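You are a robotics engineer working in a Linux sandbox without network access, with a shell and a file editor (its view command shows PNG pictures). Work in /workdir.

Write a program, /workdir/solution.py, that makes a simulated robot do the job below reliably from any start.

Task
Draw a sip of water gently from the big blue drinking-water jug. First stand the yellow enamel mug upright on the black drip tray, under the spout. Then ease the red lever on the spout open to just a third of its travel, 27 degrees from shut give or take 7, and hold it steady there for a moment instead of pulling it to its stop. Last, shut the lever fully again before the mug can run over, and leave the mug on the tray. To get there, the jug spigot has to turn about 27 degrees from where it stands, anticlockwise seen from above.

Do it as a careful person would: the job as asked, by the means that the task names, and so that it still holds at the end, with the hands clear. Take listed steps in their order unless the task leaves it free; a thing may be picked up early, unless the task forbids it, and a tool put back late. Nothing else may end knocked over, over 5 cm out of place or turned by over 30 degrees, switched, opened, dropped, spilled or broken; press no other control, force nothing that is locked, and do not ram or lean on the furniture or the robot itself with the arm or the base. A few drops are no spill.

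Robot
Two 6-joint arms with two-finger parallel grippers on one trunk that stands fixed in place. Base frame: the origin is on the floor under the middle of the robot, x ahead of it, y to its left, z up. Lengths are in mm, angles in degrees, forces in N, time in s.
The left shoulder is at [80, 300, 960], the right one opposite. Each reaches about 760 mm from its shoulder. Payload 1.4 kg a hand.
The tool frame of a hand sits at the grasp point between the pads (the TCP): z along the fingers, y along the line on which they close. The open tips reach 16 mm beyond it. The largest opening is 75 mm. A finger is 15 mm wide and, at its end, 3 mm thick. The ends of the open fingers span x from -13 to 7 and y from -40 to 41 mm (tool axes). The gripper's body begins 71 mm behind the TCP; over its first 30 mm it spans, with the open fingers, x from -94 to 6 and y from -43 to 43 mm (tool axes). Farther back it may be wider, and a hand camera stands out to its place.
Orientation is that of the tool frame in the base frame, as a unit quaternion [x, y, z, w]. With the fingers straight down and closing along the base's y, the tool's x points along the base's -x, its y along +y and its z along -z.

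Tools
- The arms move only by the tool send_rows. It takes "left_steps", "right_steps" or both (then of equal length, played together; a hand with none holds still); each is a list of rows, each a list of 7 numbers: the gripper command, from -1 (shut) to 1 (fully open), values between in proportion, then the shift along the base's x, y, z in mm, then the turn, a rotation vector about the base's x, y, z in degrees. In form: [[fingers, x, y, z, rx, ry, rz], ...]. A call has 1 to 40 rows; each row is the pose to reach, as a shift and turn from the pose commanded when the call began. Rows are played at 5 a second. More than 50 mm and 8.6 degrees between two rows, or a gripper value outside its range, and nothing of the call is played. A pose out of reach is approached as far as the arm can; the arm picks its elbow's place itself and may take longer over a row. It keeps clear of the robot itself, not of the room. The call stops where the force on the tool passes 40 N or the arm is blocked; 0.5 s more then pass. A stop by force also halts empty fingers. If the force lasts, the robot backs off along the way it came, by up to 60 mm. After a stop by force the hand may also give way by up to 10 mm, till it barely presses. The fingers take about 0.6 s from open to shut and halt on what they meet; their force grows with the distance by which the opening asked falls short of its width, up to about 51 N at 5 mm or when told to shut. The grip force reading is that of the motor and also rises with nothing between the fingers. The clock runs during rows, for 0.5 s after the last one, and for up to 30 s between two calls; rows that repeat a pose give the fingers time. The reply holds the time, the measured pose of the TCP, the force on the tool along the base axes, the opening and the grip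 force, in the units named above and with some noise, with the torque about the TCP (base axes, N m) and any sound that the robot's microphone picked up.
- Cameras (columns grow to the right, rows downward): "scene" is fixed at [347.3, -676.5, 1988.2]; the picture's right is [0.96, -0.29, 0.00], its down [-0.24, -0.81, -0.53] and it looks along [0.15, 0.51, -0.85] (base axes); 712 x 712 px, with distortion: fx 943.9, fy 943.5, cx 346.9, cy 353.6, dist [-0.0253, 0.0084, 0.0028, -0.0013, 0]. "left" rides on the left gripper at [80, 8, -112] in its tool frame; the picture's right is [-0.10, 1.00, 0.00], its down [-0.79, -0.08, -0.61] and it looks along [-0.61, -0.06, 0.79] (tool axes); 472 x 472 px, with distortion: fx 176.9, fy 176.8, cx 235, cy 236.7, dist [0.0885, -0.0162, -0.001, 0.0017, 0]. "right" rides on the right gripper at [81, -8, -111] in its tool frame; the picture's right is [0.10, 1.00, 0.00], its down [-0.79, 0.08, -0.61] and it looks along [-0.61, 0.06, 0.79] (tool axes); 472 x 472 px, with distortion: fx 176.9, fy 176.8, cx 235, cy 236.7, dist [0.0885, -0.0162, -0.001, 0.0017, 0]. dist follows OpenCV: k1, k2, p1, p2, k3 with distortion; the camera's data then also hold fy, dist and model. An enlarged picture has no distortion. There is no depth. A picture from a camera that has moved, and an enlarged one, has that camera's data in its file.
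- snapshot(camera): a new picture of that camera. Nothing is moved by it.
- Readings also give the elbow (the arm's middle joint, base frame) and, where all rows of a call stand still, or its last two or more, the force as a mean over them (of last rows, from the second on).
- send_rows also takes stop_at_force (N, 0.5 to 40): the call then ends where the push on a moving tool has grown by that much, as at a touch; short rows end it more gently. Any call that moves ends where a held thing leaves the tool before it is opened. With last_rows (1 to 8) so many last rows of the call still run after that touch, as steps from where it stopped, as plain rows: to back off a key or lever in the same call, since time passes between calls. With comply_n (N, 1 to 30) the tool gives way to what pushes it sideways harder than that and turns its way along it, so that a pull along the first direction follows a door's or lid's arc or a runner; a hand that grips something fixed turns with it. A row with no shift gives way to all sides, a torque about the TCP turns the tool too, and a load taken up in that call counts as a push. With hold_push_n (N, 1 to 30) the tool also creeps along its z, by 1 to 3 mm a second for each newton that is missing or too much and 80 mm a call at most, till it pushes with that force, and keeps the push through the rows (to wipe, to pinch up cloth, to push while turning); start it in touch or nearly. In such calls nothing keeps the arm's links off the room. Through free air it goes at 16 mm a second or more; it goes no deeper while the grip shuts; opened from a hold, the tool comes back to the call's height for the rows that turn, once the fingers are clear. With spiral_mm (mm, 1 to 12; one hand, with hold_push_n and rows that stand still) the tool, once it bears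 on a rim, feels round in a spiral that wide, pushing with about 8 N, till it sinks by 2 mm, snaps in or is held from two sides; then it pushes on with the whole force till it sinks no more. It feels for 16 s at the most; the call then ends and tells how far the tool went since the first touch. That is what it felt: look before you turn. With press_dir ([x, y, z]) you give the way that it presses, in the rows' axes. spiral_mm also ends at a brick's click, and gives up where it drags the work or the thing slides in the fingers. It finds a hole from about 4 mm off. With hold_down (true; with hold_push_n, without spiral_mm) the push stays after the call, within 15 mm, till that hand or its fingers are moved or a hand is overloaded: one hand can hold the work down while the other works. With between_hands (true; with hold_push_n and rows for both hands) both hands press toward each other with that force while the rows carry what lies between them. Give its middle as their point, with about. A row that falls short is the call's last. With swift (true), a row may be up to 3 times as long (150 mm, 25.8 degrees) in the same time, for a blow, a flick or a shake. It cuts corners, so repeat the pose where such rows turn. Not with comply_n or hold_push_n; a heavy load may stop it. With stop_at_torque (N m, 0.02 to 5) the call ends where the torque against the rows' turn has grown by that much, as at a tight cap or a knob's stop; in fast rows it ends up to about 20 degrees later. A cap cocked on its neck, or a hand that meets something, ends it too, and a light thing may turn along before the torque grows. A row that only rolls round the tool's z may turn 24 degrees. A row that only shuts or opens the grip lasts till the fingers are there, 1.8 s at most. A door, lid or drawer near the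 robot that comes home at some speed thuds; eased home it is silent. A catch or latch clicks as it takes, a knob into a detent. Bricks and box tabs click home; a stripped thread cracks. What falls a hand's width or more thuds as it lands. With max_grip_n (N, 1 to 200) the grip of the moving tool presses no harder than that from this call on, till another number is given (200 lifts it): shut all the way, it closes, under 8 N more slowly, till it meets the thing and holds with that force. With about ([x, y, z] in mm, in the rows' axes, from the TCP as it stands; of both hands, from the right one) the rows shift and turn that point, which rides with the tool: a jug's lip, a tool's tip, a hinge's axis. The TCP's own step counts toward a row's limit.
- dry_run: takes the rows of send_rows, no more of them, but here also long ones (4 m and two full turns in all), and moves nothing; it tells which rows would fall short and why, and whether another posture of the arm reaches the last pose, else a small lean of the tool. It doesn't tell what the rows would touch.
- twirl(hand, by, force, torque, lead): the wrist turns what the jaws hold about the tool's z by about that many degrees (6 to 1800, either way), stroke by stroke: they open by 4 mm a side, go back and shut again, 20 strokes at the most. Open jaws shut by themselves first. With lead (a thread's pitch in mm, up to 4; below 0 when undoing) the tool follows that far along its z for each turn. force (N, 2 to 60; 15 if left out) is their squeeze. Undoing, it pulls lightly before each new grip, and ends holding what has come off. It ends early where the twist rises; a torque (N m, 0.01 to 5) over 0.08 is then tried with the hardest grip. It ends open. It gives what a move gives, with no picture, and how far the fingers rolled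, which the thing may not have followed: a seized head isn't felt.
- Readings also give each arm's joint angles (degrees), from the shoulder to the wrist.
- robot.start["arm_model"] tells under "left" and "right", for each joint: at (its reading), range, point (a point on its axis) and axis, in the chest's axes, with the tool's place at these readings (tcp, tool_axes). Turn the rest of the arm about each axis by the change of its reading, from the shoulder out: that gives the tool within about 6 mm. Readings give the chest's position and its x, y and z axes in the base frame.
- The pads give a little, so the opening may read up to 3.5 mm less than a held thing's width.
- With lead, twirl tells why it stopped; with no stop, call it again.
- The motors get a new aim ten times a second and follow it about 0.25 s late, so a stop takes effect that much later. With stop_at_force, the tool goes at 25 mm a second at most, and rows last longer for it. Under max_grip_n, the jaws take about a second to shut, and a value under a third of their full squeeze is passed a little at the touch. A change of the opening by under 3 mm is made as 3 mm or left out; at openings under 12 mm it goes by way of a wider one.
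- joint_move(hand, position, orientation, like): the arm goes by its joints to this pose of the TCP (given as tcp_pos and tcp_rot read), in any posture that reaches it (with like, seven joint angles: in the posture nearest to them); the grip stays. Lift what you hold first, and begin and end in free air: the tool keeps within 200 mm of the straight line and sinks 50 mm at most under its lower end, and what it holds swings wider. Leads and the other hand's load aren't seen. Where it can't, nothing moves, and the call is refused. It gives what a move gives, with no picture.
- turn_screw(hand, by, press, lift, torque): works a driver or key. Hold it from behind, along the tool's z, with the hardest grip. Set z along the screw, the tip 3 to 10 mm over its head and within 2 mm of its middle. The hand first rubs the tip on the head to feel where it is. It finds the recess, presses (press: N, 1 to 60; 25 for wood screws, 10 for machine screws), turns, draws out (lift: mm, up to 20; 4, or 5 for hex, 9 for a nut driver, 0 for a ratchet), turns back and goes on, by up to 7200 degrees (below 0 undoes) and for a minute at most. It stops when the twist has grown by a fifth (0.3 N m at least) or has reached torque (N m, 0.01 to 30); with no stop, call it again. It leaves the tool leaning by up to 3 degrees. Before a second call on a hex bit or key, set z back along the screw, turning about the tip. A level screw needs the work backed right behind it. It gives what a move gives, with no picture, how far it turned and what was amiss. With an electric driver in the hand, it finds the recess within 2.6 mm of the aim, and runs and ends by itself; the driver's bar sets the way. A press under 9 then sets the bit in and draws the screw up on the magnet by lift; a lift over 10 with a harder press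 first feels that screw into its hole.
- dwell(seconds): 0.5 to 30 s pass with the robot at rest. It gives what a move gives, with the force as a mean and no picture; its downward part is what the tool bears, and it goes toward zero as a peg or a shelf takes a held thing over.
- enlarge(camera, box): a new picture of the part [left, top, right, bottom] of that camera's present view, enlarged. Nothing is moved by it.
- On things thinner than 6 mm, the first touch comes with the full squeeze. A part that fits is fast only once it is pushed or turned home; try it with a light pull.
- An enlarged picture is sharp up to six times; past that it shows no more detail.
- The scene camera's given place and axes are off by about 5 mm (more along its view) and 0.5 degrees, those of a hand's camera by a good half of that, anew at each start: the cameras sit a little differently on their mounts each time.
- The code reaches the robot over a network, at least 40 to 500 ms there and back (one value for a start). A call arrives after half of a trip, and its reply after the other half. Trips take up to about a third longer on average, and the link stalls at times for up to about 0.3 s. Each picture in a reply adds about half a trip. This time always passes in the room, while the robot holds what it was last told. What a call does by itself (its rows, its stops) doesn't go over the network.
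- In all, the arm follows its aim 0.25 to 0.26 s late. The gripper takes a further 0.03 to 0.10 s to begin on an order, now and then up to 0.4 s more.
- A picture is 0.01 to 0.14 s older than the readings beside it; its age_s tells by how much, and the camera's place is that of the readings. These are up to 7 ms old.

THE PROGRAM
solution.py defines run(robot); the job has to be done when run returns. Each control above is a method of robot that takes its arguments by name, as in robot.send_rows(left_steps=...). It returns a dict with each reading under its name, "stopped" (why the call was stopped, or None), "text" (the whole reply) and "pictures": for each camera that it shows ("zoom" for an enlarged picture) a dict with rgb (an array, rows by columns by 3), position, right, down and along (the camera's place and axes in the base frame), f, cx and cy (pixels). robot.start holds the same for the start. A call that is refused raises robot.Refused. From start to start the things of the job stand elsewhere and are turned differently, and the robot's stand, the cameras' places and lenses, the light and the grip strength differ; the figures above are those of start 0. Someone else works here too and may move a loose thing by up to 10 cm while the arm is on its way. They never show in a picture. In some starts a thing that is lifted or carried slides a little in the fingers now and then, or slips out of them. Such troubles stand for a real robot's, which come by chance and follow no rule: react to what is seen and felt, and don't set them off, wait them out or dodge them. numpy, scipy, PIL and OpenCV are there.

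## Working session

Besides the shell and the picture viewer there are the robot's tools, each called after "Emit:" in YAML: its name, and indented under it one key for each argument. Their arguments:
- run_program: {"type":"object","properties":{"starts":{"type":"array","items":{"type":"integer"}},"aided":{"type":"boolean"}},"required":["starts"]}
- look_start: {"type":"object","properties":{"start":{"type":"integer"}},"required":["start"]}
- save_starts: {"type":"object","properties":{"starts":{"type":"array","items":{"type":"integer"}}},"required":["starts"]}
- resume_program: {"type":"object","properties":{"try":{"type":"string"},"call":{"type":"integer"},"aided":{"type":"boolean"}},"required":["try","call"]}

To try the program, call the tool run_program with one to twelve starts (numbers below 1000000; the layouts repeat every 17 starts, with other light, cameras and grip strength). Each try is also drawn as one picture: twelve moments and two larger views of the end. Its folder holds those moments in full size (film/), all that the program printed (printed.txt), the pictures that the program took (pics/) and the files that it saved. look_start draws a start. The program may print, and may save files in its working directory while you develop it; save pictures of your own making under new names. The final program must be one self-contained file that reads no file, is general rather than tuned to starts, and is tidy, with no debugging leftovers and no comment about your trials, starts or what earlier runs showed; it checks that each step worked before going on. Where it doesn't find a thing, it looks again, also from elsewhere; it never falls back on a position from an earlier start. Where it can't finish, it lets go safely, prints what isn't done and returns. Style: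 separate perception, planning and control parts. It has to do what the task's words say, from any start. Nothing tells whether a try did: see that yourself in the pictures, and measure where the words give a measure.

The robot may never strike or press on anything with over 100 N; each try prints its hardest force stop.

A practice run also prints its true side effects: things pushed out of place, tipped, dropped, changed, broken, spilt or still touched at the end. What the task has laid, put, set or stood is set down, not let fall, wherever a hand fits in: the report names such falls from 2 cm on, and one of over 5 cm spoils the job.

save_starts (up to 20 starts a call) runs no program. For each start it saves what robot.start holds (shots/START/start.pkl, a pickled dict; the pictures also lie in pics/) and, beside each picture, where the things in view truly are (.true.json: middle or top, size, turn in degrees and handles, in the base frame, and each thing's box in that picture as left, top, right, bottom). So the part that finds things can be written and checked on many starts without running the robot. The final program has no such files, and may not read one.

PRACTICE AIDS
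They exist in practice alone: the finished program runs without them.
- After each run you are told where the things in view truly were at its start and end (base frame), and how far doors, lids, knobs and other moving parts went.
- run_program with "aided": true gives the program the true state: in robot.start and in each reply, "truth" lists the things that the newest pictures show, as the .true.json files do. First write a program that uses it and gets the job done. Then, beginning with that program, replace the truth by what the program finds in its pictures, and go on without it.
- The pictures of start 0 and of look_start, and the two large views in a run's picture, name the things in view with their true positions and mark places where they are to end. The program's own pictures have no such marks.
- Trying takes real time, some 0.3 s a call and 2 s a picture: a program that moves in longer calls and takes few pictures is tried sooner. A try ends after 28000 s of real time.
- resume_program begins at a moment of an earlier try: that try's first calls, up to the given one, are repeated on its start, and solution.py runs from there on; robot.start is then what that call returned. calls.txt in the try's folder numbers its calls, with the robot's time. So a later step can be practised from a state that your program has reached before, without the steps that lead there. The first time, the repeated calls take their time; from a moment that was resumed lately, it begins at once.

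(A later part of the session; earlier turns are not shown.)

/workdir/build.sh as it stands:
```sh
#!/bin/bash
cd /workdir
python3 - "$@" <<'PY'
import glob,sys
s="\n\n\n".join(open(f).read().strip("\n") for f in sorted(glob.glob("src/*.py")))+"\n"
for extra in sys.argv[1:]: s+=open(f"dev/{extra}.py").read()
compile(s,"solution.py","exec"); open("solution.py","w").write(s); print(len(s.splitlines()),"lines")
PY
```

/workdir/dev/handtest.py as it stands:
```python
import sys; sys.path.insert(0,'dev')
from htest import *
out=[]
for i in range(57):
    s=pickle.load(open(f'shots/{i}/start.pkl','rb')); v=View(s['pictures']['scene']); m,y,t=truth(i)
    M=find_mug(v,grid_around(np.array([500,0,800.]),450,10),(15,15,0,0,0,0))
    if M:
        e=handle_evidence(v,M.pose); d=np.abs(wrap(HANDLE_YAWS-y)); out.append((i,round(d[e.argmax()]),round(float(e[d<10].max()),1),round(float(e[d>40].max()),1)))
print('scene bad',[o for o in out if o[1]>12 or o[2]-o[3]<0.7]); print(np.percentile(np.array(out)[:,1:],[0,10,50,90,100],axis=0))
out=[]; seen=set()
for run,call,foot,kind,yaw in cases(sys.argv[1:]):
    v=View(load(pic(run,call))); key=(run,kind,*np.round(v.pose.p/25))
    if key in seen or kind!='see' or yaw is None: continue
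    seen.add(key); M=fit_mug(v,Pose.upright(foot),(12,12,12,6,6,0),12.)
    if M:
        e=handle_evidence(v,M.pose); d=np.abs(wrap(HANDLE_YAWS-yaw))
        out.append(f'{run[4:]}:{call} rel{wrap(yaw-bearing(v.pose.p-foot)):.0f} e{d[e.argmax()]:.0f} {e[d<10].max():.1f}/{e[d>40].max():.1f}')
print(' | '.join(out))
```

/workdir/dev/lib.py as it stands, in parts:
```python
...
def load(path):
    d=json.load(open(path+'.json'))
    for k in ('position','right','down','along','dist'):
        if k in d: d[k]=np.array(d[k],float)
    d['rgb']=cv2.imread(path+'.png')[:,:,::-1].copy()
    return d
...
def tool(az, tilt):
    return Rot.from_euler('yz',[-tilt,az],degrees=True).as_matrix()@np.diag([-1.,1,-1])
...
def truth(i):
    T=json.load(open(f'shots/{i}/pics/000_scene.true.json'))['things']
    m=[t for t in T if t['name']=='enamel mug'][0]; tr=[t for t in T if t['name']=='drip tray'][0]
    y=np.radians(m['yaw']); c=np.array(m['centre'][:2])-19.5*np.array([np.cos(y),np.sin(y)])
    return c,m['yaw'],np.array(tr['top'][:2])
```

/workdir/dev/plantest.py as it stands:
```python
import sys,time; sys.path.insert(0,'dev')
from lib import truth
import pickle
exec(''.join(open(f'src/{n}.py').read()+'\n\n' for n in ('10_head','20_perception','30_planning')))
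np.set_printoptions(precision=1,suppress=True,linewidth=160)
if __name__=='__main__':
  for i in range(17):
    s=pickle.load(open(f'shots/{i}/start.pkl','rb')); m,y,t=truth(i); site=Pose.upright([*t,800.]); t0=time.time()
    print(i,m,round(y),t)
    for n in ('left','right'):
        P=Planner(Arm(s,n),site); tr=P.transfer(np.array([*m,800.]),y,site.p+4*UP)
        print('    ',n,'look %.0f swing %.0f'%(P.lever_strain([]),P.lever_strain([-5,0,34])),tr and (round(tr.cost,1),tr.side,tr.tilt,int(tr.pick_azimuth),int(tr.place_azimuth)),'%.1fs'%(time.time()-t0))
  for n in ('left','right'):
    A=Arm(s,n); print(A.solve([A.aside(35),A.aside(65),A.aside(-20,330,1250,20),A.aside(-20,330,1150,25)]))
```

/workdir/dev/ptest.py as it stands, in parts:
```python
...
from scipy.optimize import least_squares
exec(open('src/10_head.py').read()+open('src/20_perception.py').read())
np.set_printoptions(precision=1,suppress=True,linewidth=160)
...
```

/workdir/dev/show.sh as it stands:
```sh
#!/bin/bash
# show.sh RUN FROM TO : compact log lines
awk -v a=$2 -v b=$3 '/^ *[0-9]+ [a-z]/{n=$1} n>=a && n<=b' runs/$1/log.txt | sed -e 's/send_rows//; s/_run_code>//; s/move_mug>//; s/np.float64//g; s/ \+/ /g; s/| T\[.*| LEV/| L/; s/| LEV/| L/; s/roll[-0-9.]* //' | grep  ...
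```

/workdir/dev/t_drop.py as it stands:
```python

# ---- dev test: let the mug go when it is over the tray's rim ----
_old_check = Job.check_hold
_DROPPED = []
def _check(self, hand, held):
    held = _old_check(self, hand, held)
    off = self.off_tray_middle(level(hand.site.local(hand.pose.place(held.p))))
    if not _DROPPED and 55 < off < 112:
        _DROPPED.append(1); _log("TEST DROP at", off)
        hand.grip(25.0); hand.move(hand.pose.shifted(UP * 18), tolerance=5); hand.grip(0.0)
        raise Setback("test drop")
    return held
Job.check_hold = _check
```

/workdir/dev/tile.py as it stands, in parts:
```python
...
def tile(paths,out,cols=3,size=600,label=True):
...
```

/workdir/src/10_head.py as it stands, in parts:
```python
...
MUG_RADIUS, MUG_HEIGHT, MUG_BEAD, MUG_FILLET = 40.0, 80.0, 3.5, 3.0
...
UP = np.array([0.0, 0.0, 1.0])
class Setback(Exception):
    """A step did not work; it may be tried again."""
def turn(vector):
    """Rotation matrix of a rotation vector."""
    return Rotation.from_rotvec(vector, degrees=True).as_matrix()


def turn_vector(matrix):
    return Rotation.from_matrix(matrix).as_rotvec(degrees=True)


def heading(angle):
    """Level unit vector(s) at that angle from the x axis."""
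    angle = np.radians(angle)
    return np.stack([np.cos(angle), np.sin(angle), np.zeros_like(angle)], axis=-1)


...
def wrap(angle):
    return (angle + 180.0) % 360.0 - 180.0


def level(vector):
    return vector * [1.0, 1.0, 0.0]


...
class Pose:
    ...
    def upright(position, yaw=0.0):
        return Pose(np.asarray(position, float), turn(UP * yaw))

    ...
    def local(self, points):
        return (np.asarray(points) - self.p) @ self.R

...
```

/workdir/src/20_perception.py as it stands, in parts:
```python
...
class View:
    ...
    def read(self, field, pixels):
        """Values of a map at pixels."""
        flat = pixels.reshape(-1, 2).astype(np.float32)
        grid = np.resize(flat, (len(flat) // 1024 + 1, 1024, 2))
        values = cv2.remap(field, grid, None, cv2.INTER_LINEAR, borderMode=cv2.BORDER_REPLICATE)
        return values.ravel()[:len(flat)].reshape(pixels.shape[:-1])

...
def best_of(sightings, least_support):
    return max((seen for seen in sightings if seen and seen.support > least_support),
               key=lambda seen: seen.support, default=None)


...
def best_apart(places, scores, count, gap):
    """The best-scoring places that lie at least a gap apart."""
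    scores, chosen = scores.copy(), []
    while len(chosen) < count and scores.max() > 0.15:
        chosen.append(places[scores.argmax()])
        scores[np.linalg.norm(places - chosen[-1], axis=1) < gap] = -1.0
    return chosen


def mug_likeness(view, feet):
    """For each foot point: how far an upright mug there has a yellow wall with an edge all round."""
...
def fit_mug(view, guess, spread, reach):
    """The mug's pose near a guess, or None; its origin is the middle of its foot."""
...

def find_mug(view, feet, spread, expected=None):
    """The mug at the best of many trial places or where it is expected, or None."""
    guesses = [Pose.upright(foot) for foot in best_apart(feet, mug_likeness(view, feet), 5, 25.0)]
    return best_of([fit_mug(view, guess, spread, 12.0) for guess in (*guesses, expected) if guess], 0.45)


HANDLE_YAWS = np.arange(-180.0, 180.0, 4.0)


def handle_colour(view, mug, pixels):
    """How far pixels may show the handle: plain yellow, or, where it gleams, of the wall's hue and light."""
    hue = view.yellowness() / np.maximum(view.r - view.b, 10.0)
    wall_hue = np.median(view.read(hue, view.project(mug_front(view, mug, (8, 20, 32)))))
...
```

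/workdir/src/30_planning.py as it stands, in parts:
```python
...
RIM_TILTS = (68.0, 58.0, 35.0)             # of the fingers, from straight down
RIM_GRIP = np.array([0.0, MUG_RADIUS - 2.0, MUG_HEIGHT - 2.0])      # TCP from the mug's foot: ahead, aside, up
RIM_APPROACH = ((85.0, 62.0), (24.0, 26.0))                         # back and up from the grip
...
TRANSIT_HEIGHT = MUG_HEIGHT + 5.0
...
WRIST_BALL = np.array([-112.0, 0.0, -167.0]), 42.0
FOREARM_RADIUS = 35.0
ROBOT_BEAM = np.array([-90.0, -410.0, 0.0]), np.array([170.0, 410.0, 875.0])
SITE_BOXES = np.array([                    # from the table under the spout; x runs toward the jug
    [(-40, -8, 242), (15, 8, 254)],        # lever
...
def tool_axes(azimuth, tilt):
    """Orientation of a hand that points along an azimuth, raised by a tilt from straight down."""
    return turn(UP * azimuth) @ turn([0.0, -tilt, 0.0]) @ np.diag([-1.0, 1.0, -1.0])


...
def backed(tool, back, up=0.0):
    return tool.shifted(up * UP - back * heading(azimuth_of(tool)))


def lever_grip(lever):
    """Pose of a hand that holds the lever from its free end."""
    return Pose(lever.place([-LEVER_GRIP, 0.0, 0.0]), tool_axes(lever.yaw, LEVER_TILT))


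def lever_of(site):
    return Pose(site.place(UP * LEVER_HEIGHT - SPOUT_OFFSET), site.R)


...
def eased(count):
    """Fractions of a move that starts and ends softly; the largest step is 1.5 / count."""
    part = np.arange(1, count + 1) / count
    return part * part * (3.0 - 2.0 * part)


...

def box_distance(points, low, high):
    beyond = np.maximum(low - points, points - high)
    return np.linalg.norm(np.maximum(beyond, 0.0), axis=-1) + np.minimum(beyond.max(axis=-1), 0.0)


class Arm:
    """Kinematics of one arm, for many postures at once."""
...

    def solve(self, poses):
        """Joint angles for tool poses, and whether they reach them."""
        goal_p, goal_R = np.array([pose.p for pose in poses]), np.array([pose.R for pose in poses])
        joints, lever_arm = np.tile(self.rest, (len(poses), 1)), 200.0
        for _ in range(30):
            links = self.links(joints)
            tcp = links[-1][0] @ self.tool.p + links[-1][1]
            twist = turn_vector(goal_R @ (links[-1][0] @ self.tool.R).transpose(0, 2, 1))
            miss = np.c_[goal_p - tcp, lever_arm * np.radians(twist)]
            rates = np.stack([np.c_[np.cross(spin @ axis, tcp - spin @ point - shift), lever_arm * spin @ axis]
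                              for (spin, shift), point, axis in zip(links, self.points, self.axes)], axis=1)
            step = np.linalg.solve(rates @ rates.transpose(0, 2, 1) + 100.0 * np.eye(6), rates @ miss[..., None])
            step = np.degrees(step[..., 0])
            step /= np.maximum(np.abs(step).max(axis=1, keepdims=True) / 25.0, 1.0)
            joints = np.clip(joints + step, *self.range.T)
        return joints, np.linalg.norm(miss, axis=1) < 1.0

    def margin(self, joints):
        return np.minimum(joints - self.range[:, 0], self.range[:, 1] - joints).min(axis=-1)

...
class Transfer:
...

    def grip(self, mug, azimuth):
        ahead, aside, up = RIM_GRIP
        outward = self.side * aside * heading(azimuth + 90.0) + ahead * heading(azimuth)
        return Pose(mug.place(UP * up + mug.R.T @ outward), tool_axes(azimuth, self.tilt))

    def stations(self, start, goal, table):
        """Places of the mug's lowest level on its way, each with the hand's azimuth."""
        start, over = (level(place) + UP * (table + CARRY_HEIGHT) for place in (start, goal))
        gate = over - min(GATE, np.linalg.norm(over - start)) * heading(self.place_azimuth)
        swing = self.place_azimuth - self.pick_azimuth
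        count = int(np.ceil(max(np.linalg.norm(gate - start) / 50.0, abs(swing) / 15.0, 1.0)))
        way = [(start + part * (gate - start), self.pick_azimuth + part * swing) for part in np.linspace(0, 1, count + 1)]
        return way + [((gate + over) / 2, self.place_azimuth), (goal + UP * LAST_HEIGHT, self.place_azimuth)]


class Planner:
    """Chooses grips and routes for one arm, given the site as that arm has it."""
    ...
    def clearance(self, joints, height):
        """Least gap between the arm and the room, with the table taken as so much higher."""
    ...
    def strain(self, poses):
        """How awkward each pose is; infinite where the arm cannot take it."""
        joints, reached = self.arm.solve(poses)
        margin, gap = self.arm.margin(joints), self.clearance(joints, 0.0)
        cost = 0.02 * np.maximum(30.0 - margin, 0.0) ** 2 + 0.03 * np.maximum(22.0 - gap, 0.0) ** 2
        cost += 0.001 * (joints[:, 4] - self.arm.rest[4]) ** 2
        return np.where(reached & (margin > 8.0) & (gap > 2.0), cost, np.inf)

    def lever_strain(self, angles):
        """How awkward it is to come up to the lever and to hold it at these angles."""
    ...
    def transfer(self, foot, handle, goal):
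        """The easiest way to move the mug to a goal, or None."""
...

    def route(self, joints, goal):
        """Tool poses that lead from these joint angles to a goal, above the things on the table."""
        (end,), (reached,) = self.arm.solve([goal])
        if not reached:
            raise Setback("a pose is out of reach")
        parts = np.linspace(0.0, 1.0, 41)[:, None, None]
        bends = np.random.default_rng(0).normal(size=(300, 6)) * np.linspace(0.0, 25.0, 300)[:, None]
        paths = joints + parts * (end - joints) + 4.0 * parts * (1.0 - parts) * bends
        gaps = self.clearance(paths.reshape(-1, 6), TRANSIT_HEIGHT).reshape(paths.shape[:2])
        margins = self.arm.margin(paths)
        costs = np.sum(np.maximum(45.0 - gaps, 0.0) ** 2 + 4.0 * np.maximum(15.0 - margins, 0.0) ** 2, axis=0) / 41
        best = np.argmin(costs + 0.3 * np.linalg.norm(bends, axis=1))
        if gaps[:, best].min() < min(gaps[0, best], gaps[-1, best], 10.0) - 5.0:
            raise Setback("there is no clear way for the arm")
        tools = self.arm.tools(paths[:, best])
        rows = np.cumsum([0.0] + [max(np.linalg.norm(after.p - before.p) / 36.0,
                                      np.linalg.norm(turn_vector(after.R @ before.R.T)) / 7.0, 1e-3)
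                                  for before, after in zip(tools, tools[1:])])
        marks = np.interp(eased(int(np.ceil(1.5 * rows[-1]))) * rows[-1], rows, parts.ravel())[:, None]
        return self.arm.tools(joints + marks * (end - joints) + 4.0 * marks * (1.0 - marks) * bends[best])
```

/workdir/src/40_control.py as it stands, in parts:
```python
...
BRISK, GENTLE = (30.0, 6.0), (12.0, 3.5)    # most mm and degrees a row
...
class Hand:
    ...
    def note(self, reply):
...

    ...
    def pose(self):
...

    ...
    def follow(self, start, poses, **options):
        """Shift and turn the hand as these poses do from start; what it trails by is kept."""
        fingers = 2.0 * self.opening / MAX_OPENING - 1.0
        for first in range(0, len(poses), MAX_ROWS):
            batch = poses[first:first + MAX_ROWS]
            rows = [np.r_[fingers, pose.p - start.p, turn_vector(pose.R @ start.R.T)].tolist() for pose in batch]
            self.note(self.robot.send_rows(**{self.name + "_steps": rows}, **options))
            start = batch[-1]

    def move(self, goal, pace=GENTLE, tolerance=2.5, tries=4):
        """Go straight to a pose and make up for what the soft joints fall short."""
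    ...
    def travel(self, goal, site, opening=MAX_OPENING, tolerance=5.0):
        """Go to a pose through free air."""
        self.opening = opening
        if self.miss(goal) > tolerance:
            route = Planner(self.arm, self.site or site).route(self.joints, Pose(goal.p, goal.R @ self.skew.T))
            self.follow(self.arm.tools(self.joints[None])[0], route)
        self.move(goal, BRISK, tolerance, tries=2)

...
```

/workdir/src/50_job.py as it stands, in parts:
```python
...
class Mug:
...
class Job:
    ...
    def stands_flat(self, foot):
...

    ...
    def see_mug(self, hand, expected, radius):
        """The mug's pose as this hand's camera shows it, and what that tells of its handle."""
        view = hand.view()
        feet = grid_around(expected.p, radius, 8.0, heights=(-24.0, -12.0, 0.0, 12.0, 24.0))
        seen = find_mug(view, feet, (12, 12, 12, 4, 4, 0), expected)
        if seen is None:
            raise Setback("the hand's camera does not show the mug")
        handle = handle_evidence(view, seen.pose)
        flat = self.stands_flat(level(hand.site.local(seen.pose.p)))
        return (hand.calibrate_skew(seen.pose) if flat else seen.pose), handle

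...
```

View /workdir/dev/t.png

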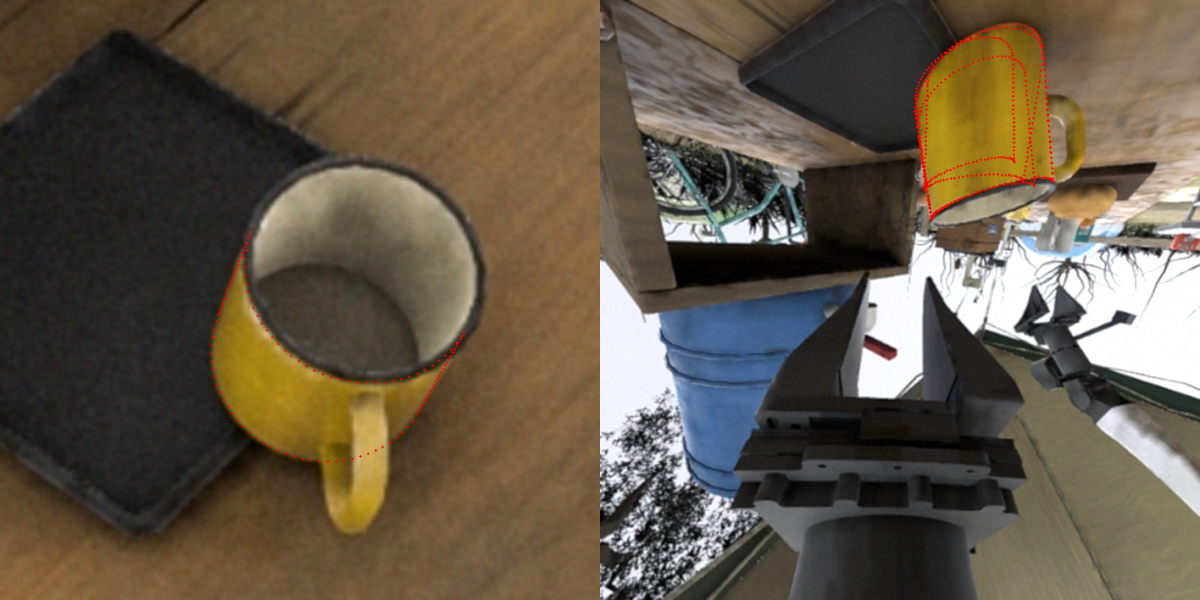

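```bash
cd /workdir; python3 - <<'E'
s=open('src/20_perception.py').read()
a=s.index('def find_mug'); b=s.index('HANDLE_YAWS =')
s=s[:a]+'''def find_mug(view, feet, spread, expected=None):
    """The mug at the best of many trial places or where it is expected, or None.

    It is taken to lean further than spread says only where that matches clearly better.
    """
    guesses = [Pose.upright(foot) for foot in best_apart(feet, mug_likeness(view, feet), 5, 25.0)]
    plain, leaning = (best_of([fit_mug(view, guess, doubt, 12.0) for guess in (*guesses, expected) if guess], least)
                      for doubt, least in ((spread, 0.45), ((*spread[:3], 12, 12, 0), 0.55)))
    return leaning if leaning and (plain is None or leaning.support > plain.support + 0.15) else plain


'''+s[b:]
s=s.replace("scores.max() > 0.15:","scores.max() > 0.08:")
open('src/20_perception.py','w').write(s)

s=open('src/30_planning.py').read()
a=s.index('    def solve(self'); b=s.index('    def margin(self')
s=s[:a]+'''    def rates(self, links, tcp):
        """Shift and turn of the tool for each joint's turn."""
        return np.stack([np.c_[np.cross(spin @ axis, tcp - spin @ point - shift), TURN_ARM * spin @ axis]
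                         for (spin, shift), point, axis in zip(links, self.points, self.axes)], axis=1)

    def solve(self, poses):
        """Joint angles for tool poses, and whether they reach them."""
        goal_p, goal_R = np.array([pose.p for pose in poses]), np.array([pose.R for pose in poses])
        joints = np.tile(self.rest, (len(poses), 1))
        for _ in range(30):
            links = self.links(joints)
            tcp = links[-1][0] @ self.tool.p + links[-1][1]
            twist = turn_vector(goal_R @ (links[-1][0] @ self.tool.R).transpose(0, 2, 1))
            miss, rates = np.c_[goal_p - tcp, TURN_ARM * np.radians(twist)], self.rates(links, tcp)
            step = np.linalg.solve(rates @ rates.transpose(0, 2, 1) + 100.0 * np.eye(6), rates @ miss[..., None])
            step = np.degrees(step[..., 0])
            step /= np.maximum(np.abs(step).max(axis=1, keepdims=True) / 25.0, 1.0)
            joints = np.clip(joints + step, *self.range.T)
        return joints, np.linalg.norm(miss, axis=1) < 1.0

    def agility(self, joints):
        """Least motion of the tool for a radian of joint motion; zero in a singular posture."""
        links = self.links(joints)
        rates = self.rates(links, links[-1][0] @ self.tool.p + links[-1][1])
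        return np.linalg.svd(rates, compute_uv=False)[:, -1]

'''+s[b:]
s=s.replace("FOREARM_RADIUS = 35.0\n","FOREARM_RADIUS = 35.0\nTURN_ARM = 200.0                           # a turn of the tool counts as its shift at this radius\n")
a=s.index('    def grip(self, mug'); b=s.index('    def stations')
s=s[:a]+'''    def grip(self, mug, azimuth):
        """The hand's pose at the rim; it leans with the mug, but never so that its rear sinks."""
        ahead, aside = heading(azimuth), heading(azimuth + 90.0)
        lean = np.degrees(np.cross(UP, mug.R[:, 2]))
        lean = (lean @ ahead) * ahead + max(lean @ aside, 0.0) * aside
        place = mug.place(self.side * RIM_GRIP[0] * aside + RIM_GRIP[1] * UP)
        return Pose(place, turn(lean) @ tool_axes(azimuth, self.tilt))

'''+s[b:]
s=s.replace("RIM_GRIP = np.array([0.0, MUG_RADIUS - 2.0, MUG_HEIGHT - 2.0])      # TCP from the mug's foot: ahead, aside, up","RIM_GRIP = (MUG_RADIUS - 2.0, MUG_HEIGHT - 2.0)                     # TCP from the mug's foot: aside, up")
a=s.index('    def route(self')
s=s[:a]+'''    def route(self, joints, goal):
        """Tool poses that lead from these joint angles to a goal, above the things on the table."""
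        (end,), (reached,) = self.arm.solve([goal])
        if not reached:
            raise Setback("a pose is out of reach")

        def path(bends, parts):
            waves = np.sin(np.pi * np.outer(parts, [1.0, 2.0]))
            return joints + np.outer(parts, end - joints) + waves @ bends

        def cost(bends):
            paths = path(bends, parts)
            flat = paths.reshape(-1, 6)
            trouble = (shortfall(self.clearance(flat, TRANSIT_HEIGHT), 40.0) / 12.0) ** 2 \\
                + (shortfall(self.arm.margin(flat), 22.0) / 5.0) ** 2 + (shortfall(self.arm.agility(flat), 50.0) / 8.0) ** 2
            steps = np.linalg.norm(np.gradient(paths, axis=1), axis=-1)
            return np.sum(steps * (1.0 + trouble.reshape(steps.shape)), axis=1)

        parts, best, chance = np.linspace(0.0, 1.0, 33), np.zeros((2, 6)), np.random.default_rng(0)
        for spread in (16.0, 12.0, 8.0, 6.0, 4.0, 3.0, 2.0):
            trials = best + np.linspace(0.0, spread, 60)[:, None, None] * chance.normal(size=(60, 2, 6)) * [[1.0], [0.5]]
            best = trials[cost(trials).argmin()]
        gaps = self.clearance(path(best, parts), TRANSIT_HEIGHT)
        if gaps.min() < min(gaps[0], gaps[-1], 10.0) - 5.0:
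            raise Setback("there is no clear way for the arm")
        tools = self.arm.tools(path(best, parts))
        rows = np.cumsum([0.0] + [max(np.linalg.norm(after.p - before.p) / 36.0,
                                      np.linalg.norm(turn_vector(after.R @ before.R.T)) / 7.0, 1e-3)
                                  for before, after in zip(tools, tools[1:])])
        return self.arm.tools(path(best, np.interp(eased(int(np.ceil(1.5 * rows[-1]))) * rows[-1], rows, parts)))
'''
s=s.replace('''def box_distance(''','''def shortfall(values, wanted):
    return np.maximum(wanted - values, 0.0)


def box_distance(''')
s=s.replace("0.02 * np.maximum(30.0 - margin, 0.0) ** 2 + 0.03 * np.maximum(22.0 - gap, 0.0) ** 2","0.02 * shortfall(margin, 30.0) ** 2 + 0.03 * shortfall(gap, 22.0) ** 2")
open('src/30_planning.py','w').write(s)

s=open('src/40_control.py').read()
s=s.replace('''        """Shift and turn the hand as these poses do from start; what it trails by is kept."""
''','''        """Shift and turn the hand as these poses do from start; what it trails by is kept.

        Tells whether the arm could take them all.
        """
''')
s=s.replace('''            self.note(self.robot.send_rows(**{self.name + "_steps": rows}, **options))
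            start = batch[-1]
''','''            reply = self.robot.send_rows(**{self.name + "_steps": rows}, **options)
            self.note(reply)
            if "out of reach" in reply["text"]:
                return False
            start = batch[-1]
        return True
''')
a=s.index('        if self.miss(goal) > tolerance:\n            route'); b=s.index('    def grip(self')
s=s[:a]+'''        planner, as_read = Planner(self.arm, self.site or site), Pose(goal.p, goal.R @ self.skew.T)
        for _ in range(3):
            start = self.arm.tools(self.joints[None])[0]
            if self.miss(goal) < tolerance or self.follow(start, planner.route(self.joints, as_read)):
                return self.move(goal, BRISK, tolerance, tries=2)
        raise Setback(f"the {self.name} arm cannot follow its route")

'''+s[b:]
open('src/40_control.py','w').write(s)
s=open('src/50_job.py').read()
s=s.replace("flat = self.stands_flat(level(hand.site.local(seen.pose.p)))","flat = seen.pose.lean < 10.0 and self.stands_flat(level(hand.site.local(seen.pose.p)))")
open('src/50_job.py','w').write(s)
E
cat > dev/routetest.py <<'E'
import sys; sys.path.insert(0,'dev')
from plantest import *
from multiprocessing import Pool
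def job(i):
    rng=np.random.default_rng(i); s=pickle.load(open(f'shots/{i}/start.pkl','rb')); m,y,t=truth(i); site=Pose.upright([*t,800.]); out=[]
    for n in ('left','right'):
        A=Arm(s,n); P=Planner(A,site)
        if not np.isfinite(P.lever_strain([])): continue
        lever=backed(lever_grip(lever_of(site)),75); park=A.aside(35); legs=[('park>lever',park,lever),('lever>park',lever,park),('park>park2',park,A.aside(65))]
        for h in (y,y+180):
            tr=P.transfer(np.r_[m,800.],-np.minimum(np.abs(wrap(HANDLE_YAWS-h))/3,5),site.p+4*UP)
            if tr:
                a=backed(tr.grip(Pose.upright(np.r_[m,800.]),tr.pick_azimuth),85,62); b=backed(tr.grip(Pose.upright(site.p+4*UP),tr.place_azimuth),85,62)
                legs+=[('lever>mug',lever,a),('mug>park',a,park),('park>mug',park,a),('tray>park',b,park)]
        for name,a,b in legs:
            q,_=A.solve([a]); t0=time.time()
            try: R=P.route(q[0],b)
            except Setback as e: out.append((i,n,name,None)); continue
            dt=time.time()-t0; J,ok=A.solve(R); g=P.clearance(J,85.); g0=P.clearance(np.r_[q,J[-1:]],85.).min()
            out.append((i,n,name,[len(R),max(r.p[2] for r in R),g.min(),g.min()-min(g0,40),A.margin(J).min(),A.agility(J).min(),np.abs(np.diff(J,axis=0)).max(),ok.all(),dt]))
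    return out
if __name__=='__main__':
    O=sum(Pool(2).map(job,range(17)),[]); print([o[:3] for o in O if o[3] is None]); O=[o for o in O if o[3]]
    X=np.array([o[3] for o in O],float); print('rows maxz gap gap-ends margin agility jointstep ok time'); print(np.percentile(X,[0,5,50,95,100],axis=0))
    for k,sg in ((0,-1),(2,1),(4,1),(5,1),(6,-1)):
        for j in np.argsort(sg*X[:,k])[:2]: print(k,O[j][:3],X[j])
E
./build.sh logwrap t_drop; python3 dev/routetest.py; grep -o '"[^"]*out of reach[^"]*"' -r runs/011_start21/calls.txt | head -2; grep -m2 -i "out of reach" runs/011_start21/calls.txt | cut -c1-300
```

```text
1270 lines
[]
rows maxz gap gap-ends margin agility jointstep ok time
[[   7.  1017.2    0.6   -3.1   14.4   32.3    3.3    1.     0.3]
 [   7.  1019.     0.6   -0.9   24.4   50.7    3.5    1.     0.3]
 [  24.  1049.8    2.7    1.4   48.4   73.6    4.7    1.     0.4]
 [  32.  1117.   123.1   83.1   51.4   90.8    8.8    1.     0.4]
 [  36.  1210.4  123.1   83.1   58.4   90.9   11.5    1.     0.4]]
0 (9, 'left', 'lever>mug') [  36.  1210.4    0.6    0.    20.    32.3    7.4    1.     0.3]
0 (14, 'right', 'mug>park') [  35.  1124.5    2.     1.4   51.1   77.     4.1    1.     0.4]
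2 (1, 'right', 'lever>mug') [  10.  1042.2    0.6    0.    50.3   66.1    6.3    1.     0.3]
2 (15, 'left', 'lever>mug') [  10.  1042.1    0.6    0.    27.    61.2    8.     1.     0.4]
4 (9, 'left', 'park>mug') [  22.  1017.9    0.6    0.    14.4   51.3    4.     1.     0.3]
4 (9, 'left', 'lever>mug') [  22.  1182.4    0.6    0.    14.4   49.1   11.5    1.     0.3]
5 (9, 'left', 'lever>mug') [  36.  1210.4    0.6    0.    20.    32.3    7.4    1.     0.3]
5 (9, 'left', 'park>mug') [  29.  1018.9    0.6    0.    20.    32.3    5.5    1.     0.4]
6 (15, 'left', 'lever>mug') [  16.  1087.     0.6    0.    24.5   61.3   11.5    1.     0.4]
6 (9, 'left', 'lever>mug') [  22.  1182.4    0.6    0.    14.4   49.1   11.5    1.     0.3]
```

Emit:
run_program:
  starts: [21,26,19,27,30,38]
  aided: true

```text
start 21: the program ran to its end; ended at 161 s after 103 calls; force stops 0; side effects: none; picture: runs/012_start21/film.png
truly, at the start (base frame, mm): enamel mug middle [267.0, 80.0, 840.0], turned 156.0 degrees; drip tray top [475.0, -10.0, 804.0], turned -90.0 degrees; jug spigot middle [462.0, -10.0, 1048.0], turned to 0.0 degrees (shut 0.0, open 80.0); corn cob middle [450.0, 355.0, 838.0], turned -90.0 degrees; burger bun middle [329.0, 355.0, 835.0]; bread board middle [380.0, 410.0, 807.0], turned -90.0 degrees; corn cob middle [450.0, 470.0, 838.0], turned -90.0 degrees; burger bun middle [330.0, 470.0, 835.0]; drip tray middle [475.0, -10.0, 806.0], turned -90.0 degrees
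truly, at the end (base frame, mm): enamel mug middle [470.0, 8.0, 844.0], turned 125.0 degrees; drip tray top [476.0, -10.0, 804.0], turned -90.0 degrees; jug spigot middle [462.0, -10.0, 1048.0], turned to -0.0 degrees (shut 0.0, open 80.0); burger bun middle [330.0, 470.0, 835.0]; corn cob middle [450.0, 470.0, 838.0], turned -90.0 degrees; burger bun middle [329.0, 355.0, 835.0]; bread board middle [380.0, 410.0, 807.0], turned -90.0 degrees; corn cob middle [450.0, 355.0, 838.0], turned -90.0 degrees
truly, parts that move: jug spigot turns from 0 (shut) to 80 (open) degrees: 0 at the start, 0 to 27.9 on the way, -0 at the end; churn crank turns from 0 (shut) to 360 (open) degrees: 0 at the start, 0 to 0 on the way, 0 at the end; churn lid turns from 0 (shut) to 100 (open) degrees: -0 at the start, -0 to -0 on the way, -0 at the end
Setback: the handle is in the fingers' way
Setback: the hand's camera does not show the mug
Setback: test drop
Done: a sip is in the mug and the lever is shut.

start 26: the program ran to its end; ended at 181 s after 110 calls; force stops 0; side effects: none; picture: runs/012_start26/film.png
truly, at the start (base frame, mm): enamel mug middle [331.0, 135.0, 840.0], turned -5.0 degrees; drip tray top [475.0, -10.0, 804.0], turned -90.0 degrees; jug spigot middle [462.0, -10.0, 1048.0], turned to 0.0 degrees (shut 0.0, open 80.0); corn cob middle [450.0, 355.0, 838.0], turned -90.0 degrees; burger bun middle [329.0, 355.0, 835.0]; bread board middle [380.0, 410.0, 807.0], turned -90.0 degrees; corn cob middle [450.0, 470.0, 838.0], turned -90.0 degrees; burger bun middle [330.0, 470.0, 835.0]; drip tray middle [475.0, -10.0, 806.0], turned -90.0 degrees
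truly, at the end (base frame, mm): enamel mug middle [496.0, -6.0, 844.0], turned 2.0 degrees; drip tray top [476.0, -9.0, 804.0], turned -91.0 degrees; jug spigot middle [462.0, -10.0, 1048.0], turned to -0.0 degrees (shut 0.0, open 80.0); burger bun middle [330.0, 470.0, 835.0]; corn cob middle [450.0, 470.0, 838.0], turned -90.0 degrees; burger bun middle [329.0, 355.0, 835.0]; bread board middle [380.0, 410.0, 807.0], turned -90.0 degrees; corn cob middle [450.0, 355.0, 838.0], turned -90.0 degrees; cream jug middle [380.0, 766.0, 870.0], turned -90.0 degrees; churn lid middle [666.0, 770.0, 974.0], turned to -0.0 degrees (shut 0.0, open 100.0)
truly, parts that move: jug spigot turns from 0 (shut) to 80 (open) degrees: 0 at the start, 0 to 28.1 on the way, -0 at the end; churn lid turns from 0 (shut) to 100 (open) degrees: -0 at the start, -0 to -0 on the way, -0 at the end; churn crank turns from 0 (shut) to 360 (open) degrees: 0 at the start, 0 to 0 on the way, 0 at the end
Setback: test drop
Done: a sip is in the mug and the lever is shut.

start 19: the program ran to its end; ended at 198 s after 111 calls; force stops 0; side effects: none; picture: runs/012_start19/film.png
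truly, at the start (base frame, mm): enamel mug middle [496.0, 131.0, 840.0], turned 128.0 degrees; drip tray top [675.0, 40.0, 804.0], turned -90.0 degrees; jug spigot middle [662.0, 40.0, 1048.0], turned to 0.0 degrees (shut 0.0, open 80.0); burger bun middle [529.0, 405.0, 835.0]; bread board middle [580.0, 460.0, 807.0], turned -90.0 degrees; burger bun middle [530.0, 520.0, 835.0]; corn cob middle [650.0, 405.0, 838.0], turned -90.0 degrees; corn cob middle [650.0, 520.0, 838.0], turned -90.0 degrees; drip tray middle [675.0, 40.0, 806.0], turned -90.0 degrees
truly, at the end (base frame, mm): enamel mug middle [672.0, 52.0, 844.0], turned 130.0 degrees; jug spigot middle [662.0, 40.0, 1048.0], turned to -0.0 degrees (shut 0.0, open 80.0); burger bun middle [530.0, 520.0, 835.0]; burger bun middle [529.0, 405.0, 835.0]; bread board middle [580.0, 460.0, 807.0], turned -90.0 degrees; corn cob middle [650.0, 520.0, 838.0], turned -90.0 degrees; corn cob middle [650.0, 405.0, 838.0], turned -90.0 degrees
truly, parts that move: jug spigot turns from 0 (shut) to 80 (open) degrees: 0 at the start, 0 to 27.9 on the way, -0 at the end
Setback: test drop
Done: a sip is in the mug and the lever is shut.

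start 27: the program ran to its end; ended at 168 s after 110 calls; force stops 0; side effects: none; picture: runs/012_start27/film.png
truly, at the start (base frame, mm): enamel mug middle [518.0, 95.0, 840.0], turned 153.0 degrees; drip tray top [725.0, -10.0, 804.0], turned -90.0 degrees; jug spigot middle [712.0, -10.0, 1048.0], turned to 0.0 degrees (shut 0.0, open 80.0); burger bun middle [579.0, 355.0, 835.0]; burger bun middle [580.0, 470.0, 835.0]; bread board middle [630.0, 410.0, 807.0], turned -90.0 degrees; corn cob middle [700.0, 355.0, 838.0], turned -90.0 degrees; corn cob middle [700.0, 470.0, 838.0], turned -90.0 degrees; drip tray middle [725.0, -10.0, 806.0], turned -90.0 degrees
truly, at the end (base frame, mm): enamel mug middle [715.0, -6.0, 844.0], turned -161.0 degrees; drip tray top [725.0, -10.0, 804.0], turned -90.0 degrees; jug spigot middle [712.0, -10.0, 1048.0], turned to -0.0 degrees (shut 0.0, open 80.0); burger bun middle [580.0, 470.0, 835.0]; burger bun middle [579.0, 355.0, 835.0]; bread board middle [630.0, 410.0, 807.0], turned -90.0 degrees; corn cob middle [700.0, 470.0, 838.0], turned -90.0 degrees; corn cob middle [700.0, 355.0, 838.0], turned -90.0 degrees; cream jug middle [630.0, 766.0, 870.0], turned -90.0 degrees
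truly, parts that move: jug spigot turns from 0 (shut) to 80 (open) degrees: 0 at the start, 0 to 27.3 on the way, -0 at the end
Setback: test drop
Done: a sip is in the mug and the lever is shut.

start 30: the program ran to its end; ended at 147 s after 106 calls; force stops 0; side effects: none; picture: runs/012_start30/film.png
truly, at the start (base frame, mm): enamel mug middle [608.0, 151.0, 840.0], turned 1.0 degrees; drip tray top [675.0, -60.0, 804.0], turned -90.0 degrees; jug spigot middle [662.0, -60.0, 1048.0], turned to 0.0 degrees (shut 0.0, open 80.0); burger bun middle [529.0, 305.0, 835.0]; burger bun middle [530.0, 420.0, 835.0]; bread board middle [580.0, 360.0, 807.0], turned -90.0 degrees; corn cob middle [650.0, 305.0, 838.0], turned -90.0 degrees; corn cob middle [650.0, 420.0, 838.0], turned -90.0 degrees; drip tray middle [675.0, -60.0, 806.0], turned -90.0 degrees
truly, at the end (base frame, mm): enamel mug middle [691.0, -71.0, 844.0], turned -26.0 degrees; drip tray top [671.0, -59.0, 804.0], turned -89.0 degrees; jug spigot middle [662.0, -60.0, 1048.0], turned to -0.0 degrees (shut 0.0, open 80.0); burger bun middle [530.0, 420.0, 835.0]; burger bun middle [529.0, 305.0, 835.0]; bread board middle [580.0, 360.0, 807.0], turned -90.0 degrees; corn cob middle [650.0, 420.0, 838.0], turned -90.0 degrees; cream jug middle [580.0, 716.0, 870.0], turned -90.0 degrees; corn cob middle [650.0, 305.0, 838.0], turned -90.0 degrees
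truly, parts that move: jug spigot turns from 0 (shut) to 80 (open) degrees: 0 at the start, 0 to 27.4 on the way, -0 at the end
Setback: test drop
Done: a sip is in the mug and the lever is shut.

start 38: the program ran to its end; ended at 174 s after 96 calls; force stops 0; side effects: none; picture: runs/012_start38/film.png
truly, at the start (base frame, mm): enamel mug middle [267.0, 80.0, 840.0], turned 156.0 degrees; drip tray top [475.0, -10.0, 804.0], turned -90.0 degrees; jug spigot middle [462.0, -10.0, 1048.0], turned to 0.0 degrees (shut 0.0, open 80.0); corn cob middle [450.0, 355.0, 838.0], turned -90.0 degrees; burger bun middle [329.0, 355.0, 835.0]; bread board middle [380.0, 410.0, 807.0], turned -90.0 degrees; corn cob middle [450.0, 470.0, 838.0], turned -90.0 degrees; burger bun middle [330.0, 470.0, 835.0]; egg middle [670.0, 370.0, 821.0], turned -90.0 degrees; egg middle [650.0, 450.0, 821.0], turned -90.0 degrees; drip tray middle [475.0, -10.0, 806.0], turned -90.0 degrees; enamel bowl middle [800.0, 370.0, 828.0], turned 121.0 degrees
truly, at the end (base frame, mm): enamel mug middle [466.0, 1.0, 844.0], turned 108.0 degrees; drip tray top [475.0, -10.0, 804.0], turned -90.0 degrees; jug spigot middle [462.0, -10.0, 1048.0], turned to -0.0 degrees (shut 0.0, open 80.0); burger bun middle [330.0, 470.0, 835.0]; corn cob middle [450.0, 470.0, 838.0], turned -90.0 degrees; burger bun middle [329.0, 355.0, 835.0]; bread board middle [380.0, 410.0, 807.0], turned -90.0 degrees; corn cob middle [450.0, 355.0, 838.0], turned -90.0 degrees; cream jug middle [380.0, 766.0, 870.0], turned -90.0 degrees; egg middle [650.0, 450.0, 821.0], turned -90.0 degrees; egg middle [670.0, 370.0, 821.0], turned -90.0 degrees
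truly, parts that move: jug spigot turns from 0 (shut) to 80 (open) degrees: 0 at the start, 0 to 27.6 on the way, -0 at the end; churn crank turns from 0 (shut) to 360 (open) degrees: 0 at the start, 0 to 0 on the way, 0 at the end; churn lid turns from 0 (shut) to 100 (open) degrees: -0 at the start, -0 to -0 on the way, -0 at the end
Setback: test drop
Done: a sip is in the mug and the lever is shut.
```

```bash
cd /workdir
python3 dev/sum.py 012_start21 | cut -c1-200; python3 dev/sum.py 012_start[13] 012_start2[67] | grep -E '==|holds|!!|TRAY|None|mug moved' | cut -c1-200; grep -n -B3 "find_mug None" runs/012_start21/log.txt | sed -e 's/ \+/ /g' | cut -c1-200
```

```text
== runs/012_start21 Setback: the handle is in the fingers' way / Setback: the hand's camera does not show the mug / Setback: test drop / Done: a sip is in the mug and the lever is shut.
   foot[-189.2 74.1 0. ] h-12.0(0.2) sureTrue true ([-190.0, 82.0], 156, 0)
    right (cost=(7.728715364705605), side=1, tilt=68.0, pick_azimuth=(80.0), place_azimuth=(50.0)) [-0.  0.  0.]
   foot[-187.9 82.7 0. ] h156.0(1.5) sureTrue true ([-190.0, 82.0], 156, 0)
   foot[-191.6 77. 0. ] h156.0(-0.4) sureTrue true ([-190.0, 82.0], 156, 0)
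    right (cost=(6.348544035403227), side=-1, tilt=68.0, pick_azimuth=(70.0), place_azimuth=(40.0)) [-0.  0.  0.]
   foot[-189.4 82.2 0. ] h160.0(2.2) sureTrue true ([-190.0, 82.0], 156, 0)
  mug moved  20 move_mug>meet_mug>move [284.8, 72.1, 840.0] -> ([329.3, -9.7, 840.0], 160, 0, 800.0)
    22 snapshot  meet_mug>see_mug>view                      find_mug None
   holds (w,lean,true) [] z []
   foot[-143. -6.2 0. ] h156.0(3.5) sureTrue true ([-146.0, 0.0], 160, 0)
    right (cost=(6.469883927982045), side=-1, tilt=68.0, pick_azimuth=(70.0), place_azimuth=(40.0)) [ 0. -0.  0.]
   foot[-142.5 0.9 0. ] h164.0(4.5) sureTrue true ([-146.0, 0.0], 160, 0)
   holds (w,lean,true) [(5.1, 1, 0), (5.1, 2, 1), (5.1, 2, 1)] z [11, 19, 25, 22]
   foot[-96. -25.1 0. ] h152.0(5.4) sureTrue true ([-112.0, -16.0], 156, 13)
    right (cost=(5.663820298126187), side=-1, tilt=68.0, pick_azimuth=(60.0), place_azimuth=(40.0)) [-0.  0.  0.]
   foot[-101.3 -17.5 0. ] h156.0(3.3) sureTrue true ([-112.0, -16.0], 156, 13)
  mug moved  78 move_mug>leave_mug>grip [473.8, -14.8, 848.0] -> ([481.2, -8.0, 844.0], 125, 0, 804.0)
   holds (w,lean,true) [(5.8, 14, 14), (5.4, 8, 8), (5.4, 9, 9), (5.4, 8, 8), (5.4, 9, 9), (5.4, 10, 9)] z [16, 20, 26, 22, 27, 23, 10, 15]
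   foot[ 8.9 -0.3 0. ] h132.0(2.8) sureTrue true ([5.0, 2.0], 125, 0)
   foot[ 9.2 -0.5 0. ] h128.0(3.2) sureTrue true ([5.0, 2.0], 125, 0)
   lever (az,true,F) -1.0/-0.0/4 19.1/19.9/3 27.2/27.9/3 None/27.9/None -3.6/-0.0/9 calls 103
== runs/012_start19 Setback: test drop / Done: a sip is in the mug and the lever is shut.
   holds (w,lean,true) [(5.3, 1, 1), (5.3, 2, 2), (5.3, 2, 2), (5.3, 2, 2)] z [0, 18, 28, 30, 19, 25]
  mug moved  83 move_mug>leave_mug>grip [672.2, 36.7, 848.0] -> ([683.8, 38.3, 844.0], 131, 0, 804.0)
   holds (w,lean,true) [(4.8, 14, 14), (4.8, 10, 11), (4.8, 11, 12), (4.8, 11, 12), (4.8, 11, 12), (4.8, 10, 12)] z [14, 19, 24, 45, 29, 23, 26, 16]
   lever (az,true,F) -0.5/-0.0/9 19.8/19.8/4 27.8/27.9/3 None/27.9/None -2.8/-0.0/13 calls 111
== runs/012_start26 Setback: test drop / Done: a sip is in the mug and the lever is shut.
   holds (w,lean,true) [(5.8, 1, 0), (4.7, 3, 5), (4.7, 5, 6), (4.7, 4, 6)] z [1, 12, 18, 28, 27, 25]
  mug moved  57 _run_code>move_mug>grip [350.6, 77.3, 849.0] -> ([353.8, 81.6, 849.0], 10, 11, 798.0)
  mug moved  83 move_mug>leave_mug>grip [471.5, -12.3, 852.0] -> ([476.5, -6.7, 844.0], 2, 0, 804.0)
   holds (w,lean,true) [(5.4, 8, 11), (5.0, 6, 9), (5.0, 8, 9), (5.0, 8, 10), (5.0, 9, 10), (5.0, 9, 10), (5.0, 8, 10)] z [15, 19, 25, 37, 28, 30, 32, 34, 31, 18, 25, 25, 21]
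   lever (az,true,F) 0.9/-0.0/4 21.6/19.8/6 29.7/28.0/10 None/28.1/None -1.0/-0.0/8 calls 110
== runs/012_start27 Setback: test drop / Done: a sip is in the mug and the lever is shut.
   holds (w,lean,true) [(5.4, 1, 1), (5.4, 2, 2), (5.4, 2, 2), (5.4, 2, 2), (5.4, 3, 2)] z [3, 18, 32, 19, 22, 20]
  mug moved  79 move_mug>leave_mug>grip [718.5, -8.4, 847.0] -> ([731.9, -2.3, 844.0], -166, 0, 804.0)
   holds (w,lean,true) [(5.1, 15, 16), (5.1, 14, 15), (5.1, 14, 15), (5.1, 13, 15), (5.1, 13, 15)] z [5, 16, 22, 42, 23, 23, 13]
   lever (az,true,F) 0.7/0.0/6 20.7/20.1/1 27.9/27.2/9 None/27.3/None -0.6/-0.0/13 -3.5/-0.0/8 calls 110
== runs/012_start30 Setback: test drop / Done: a sip is in the mug and the lever is shut.
  mug moved  24 _run_code>move_mug>grip [588.5, 150.7, 840.0] -> ([595.6, 149.0, 842.0], -6, 3, 799.0)
   holds (w,lean,true) [(4.8, 1, 3), (4.8, 1, 2), (4.8, 2, 3), (4.8, 3, 3), (4.8, 2, 2)] z [5, 19, 35, 23, 23, 24]
  TRAY moved  57 send_rows move_mug>carry_mug>move                    [675.0, -60.0] [672. -59.]
   holds (w,lean,true) [(5.1, 17, 18), (5.1, 2, 3), (4.0, 2, 2), (4.0, 2, 2), (4.0, 2, 2)] z [11, 12, 12, 13, 40, 19, 22, 11]
   lever (az,true,F) -0.8/0.0/5 19.5/20.3/2 26.6/27.3/8 None/27.4/None -1.6/-0.0/10 -4.5/-0.0/10 calls 106
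== runs/012_start38 Setback: test drop / Done: a sip is in the mug and the lever is shut.
   holds (w,lean,true) [(5.5, 0, 1), (5.5, 2, 2), (5.5, 3, 2), (5.5, 2, 2), (5.5, 2, 2)] z [10, 19, 27, 24, 23, 28]
  mug moved  70 move_mug>leave_mug>grip [468.5, -19.5, 852.0] -> ([472.7, -16.3, 844.0], 110, 0, 804.0)
   holds (w,lean,true) [(4.3, 21, 22), (4.3, 12, 14), (4.3, 12, 14), (4.3, 12, 14), (4.3, 12, 15), (4.3, 12, 14)] z [19, 25, 24, 24, 23, 15]
   lever (az,true,F) -1.3/-0.0/3 19.4/20.2/5 26.8/27.5/5 None/27.6/None -3.7/-0.0/8 calls  96
39- 20 send_rows move_mug>meet_mug>move t41.8 r n10 d[ 23.3 61.4 -33. ] p[302.7 35.9 906.3] az70.4 tilt68.6 roll2.2 w34.6 F[-2.9 -5.1 1.3] | MUG [329.3 -9.7 840. ] y160 t0 z800.0 | T[475. -10.] | LEV 
40- 21 send_rows move_mug>meet_mug>move t42.8 r n2 d[4.8 3.8 5.6] p[307. 39.6 911.7] az69.6 tilt69.7 roll2.2 w34.6 F[-1.6 -2.8 0.2] | MUG [329.3 -9.7 840. ] y160 t0 z800.0 | T[475. -10.] | LEV 0.0
41- 22 snapshot meet_mug>see_mug>view | MUG [329.3 -9.7 840. ] y160 t0 z800.0 | T[475. -10.] | LEV 0.0
42: find_mug None 
```

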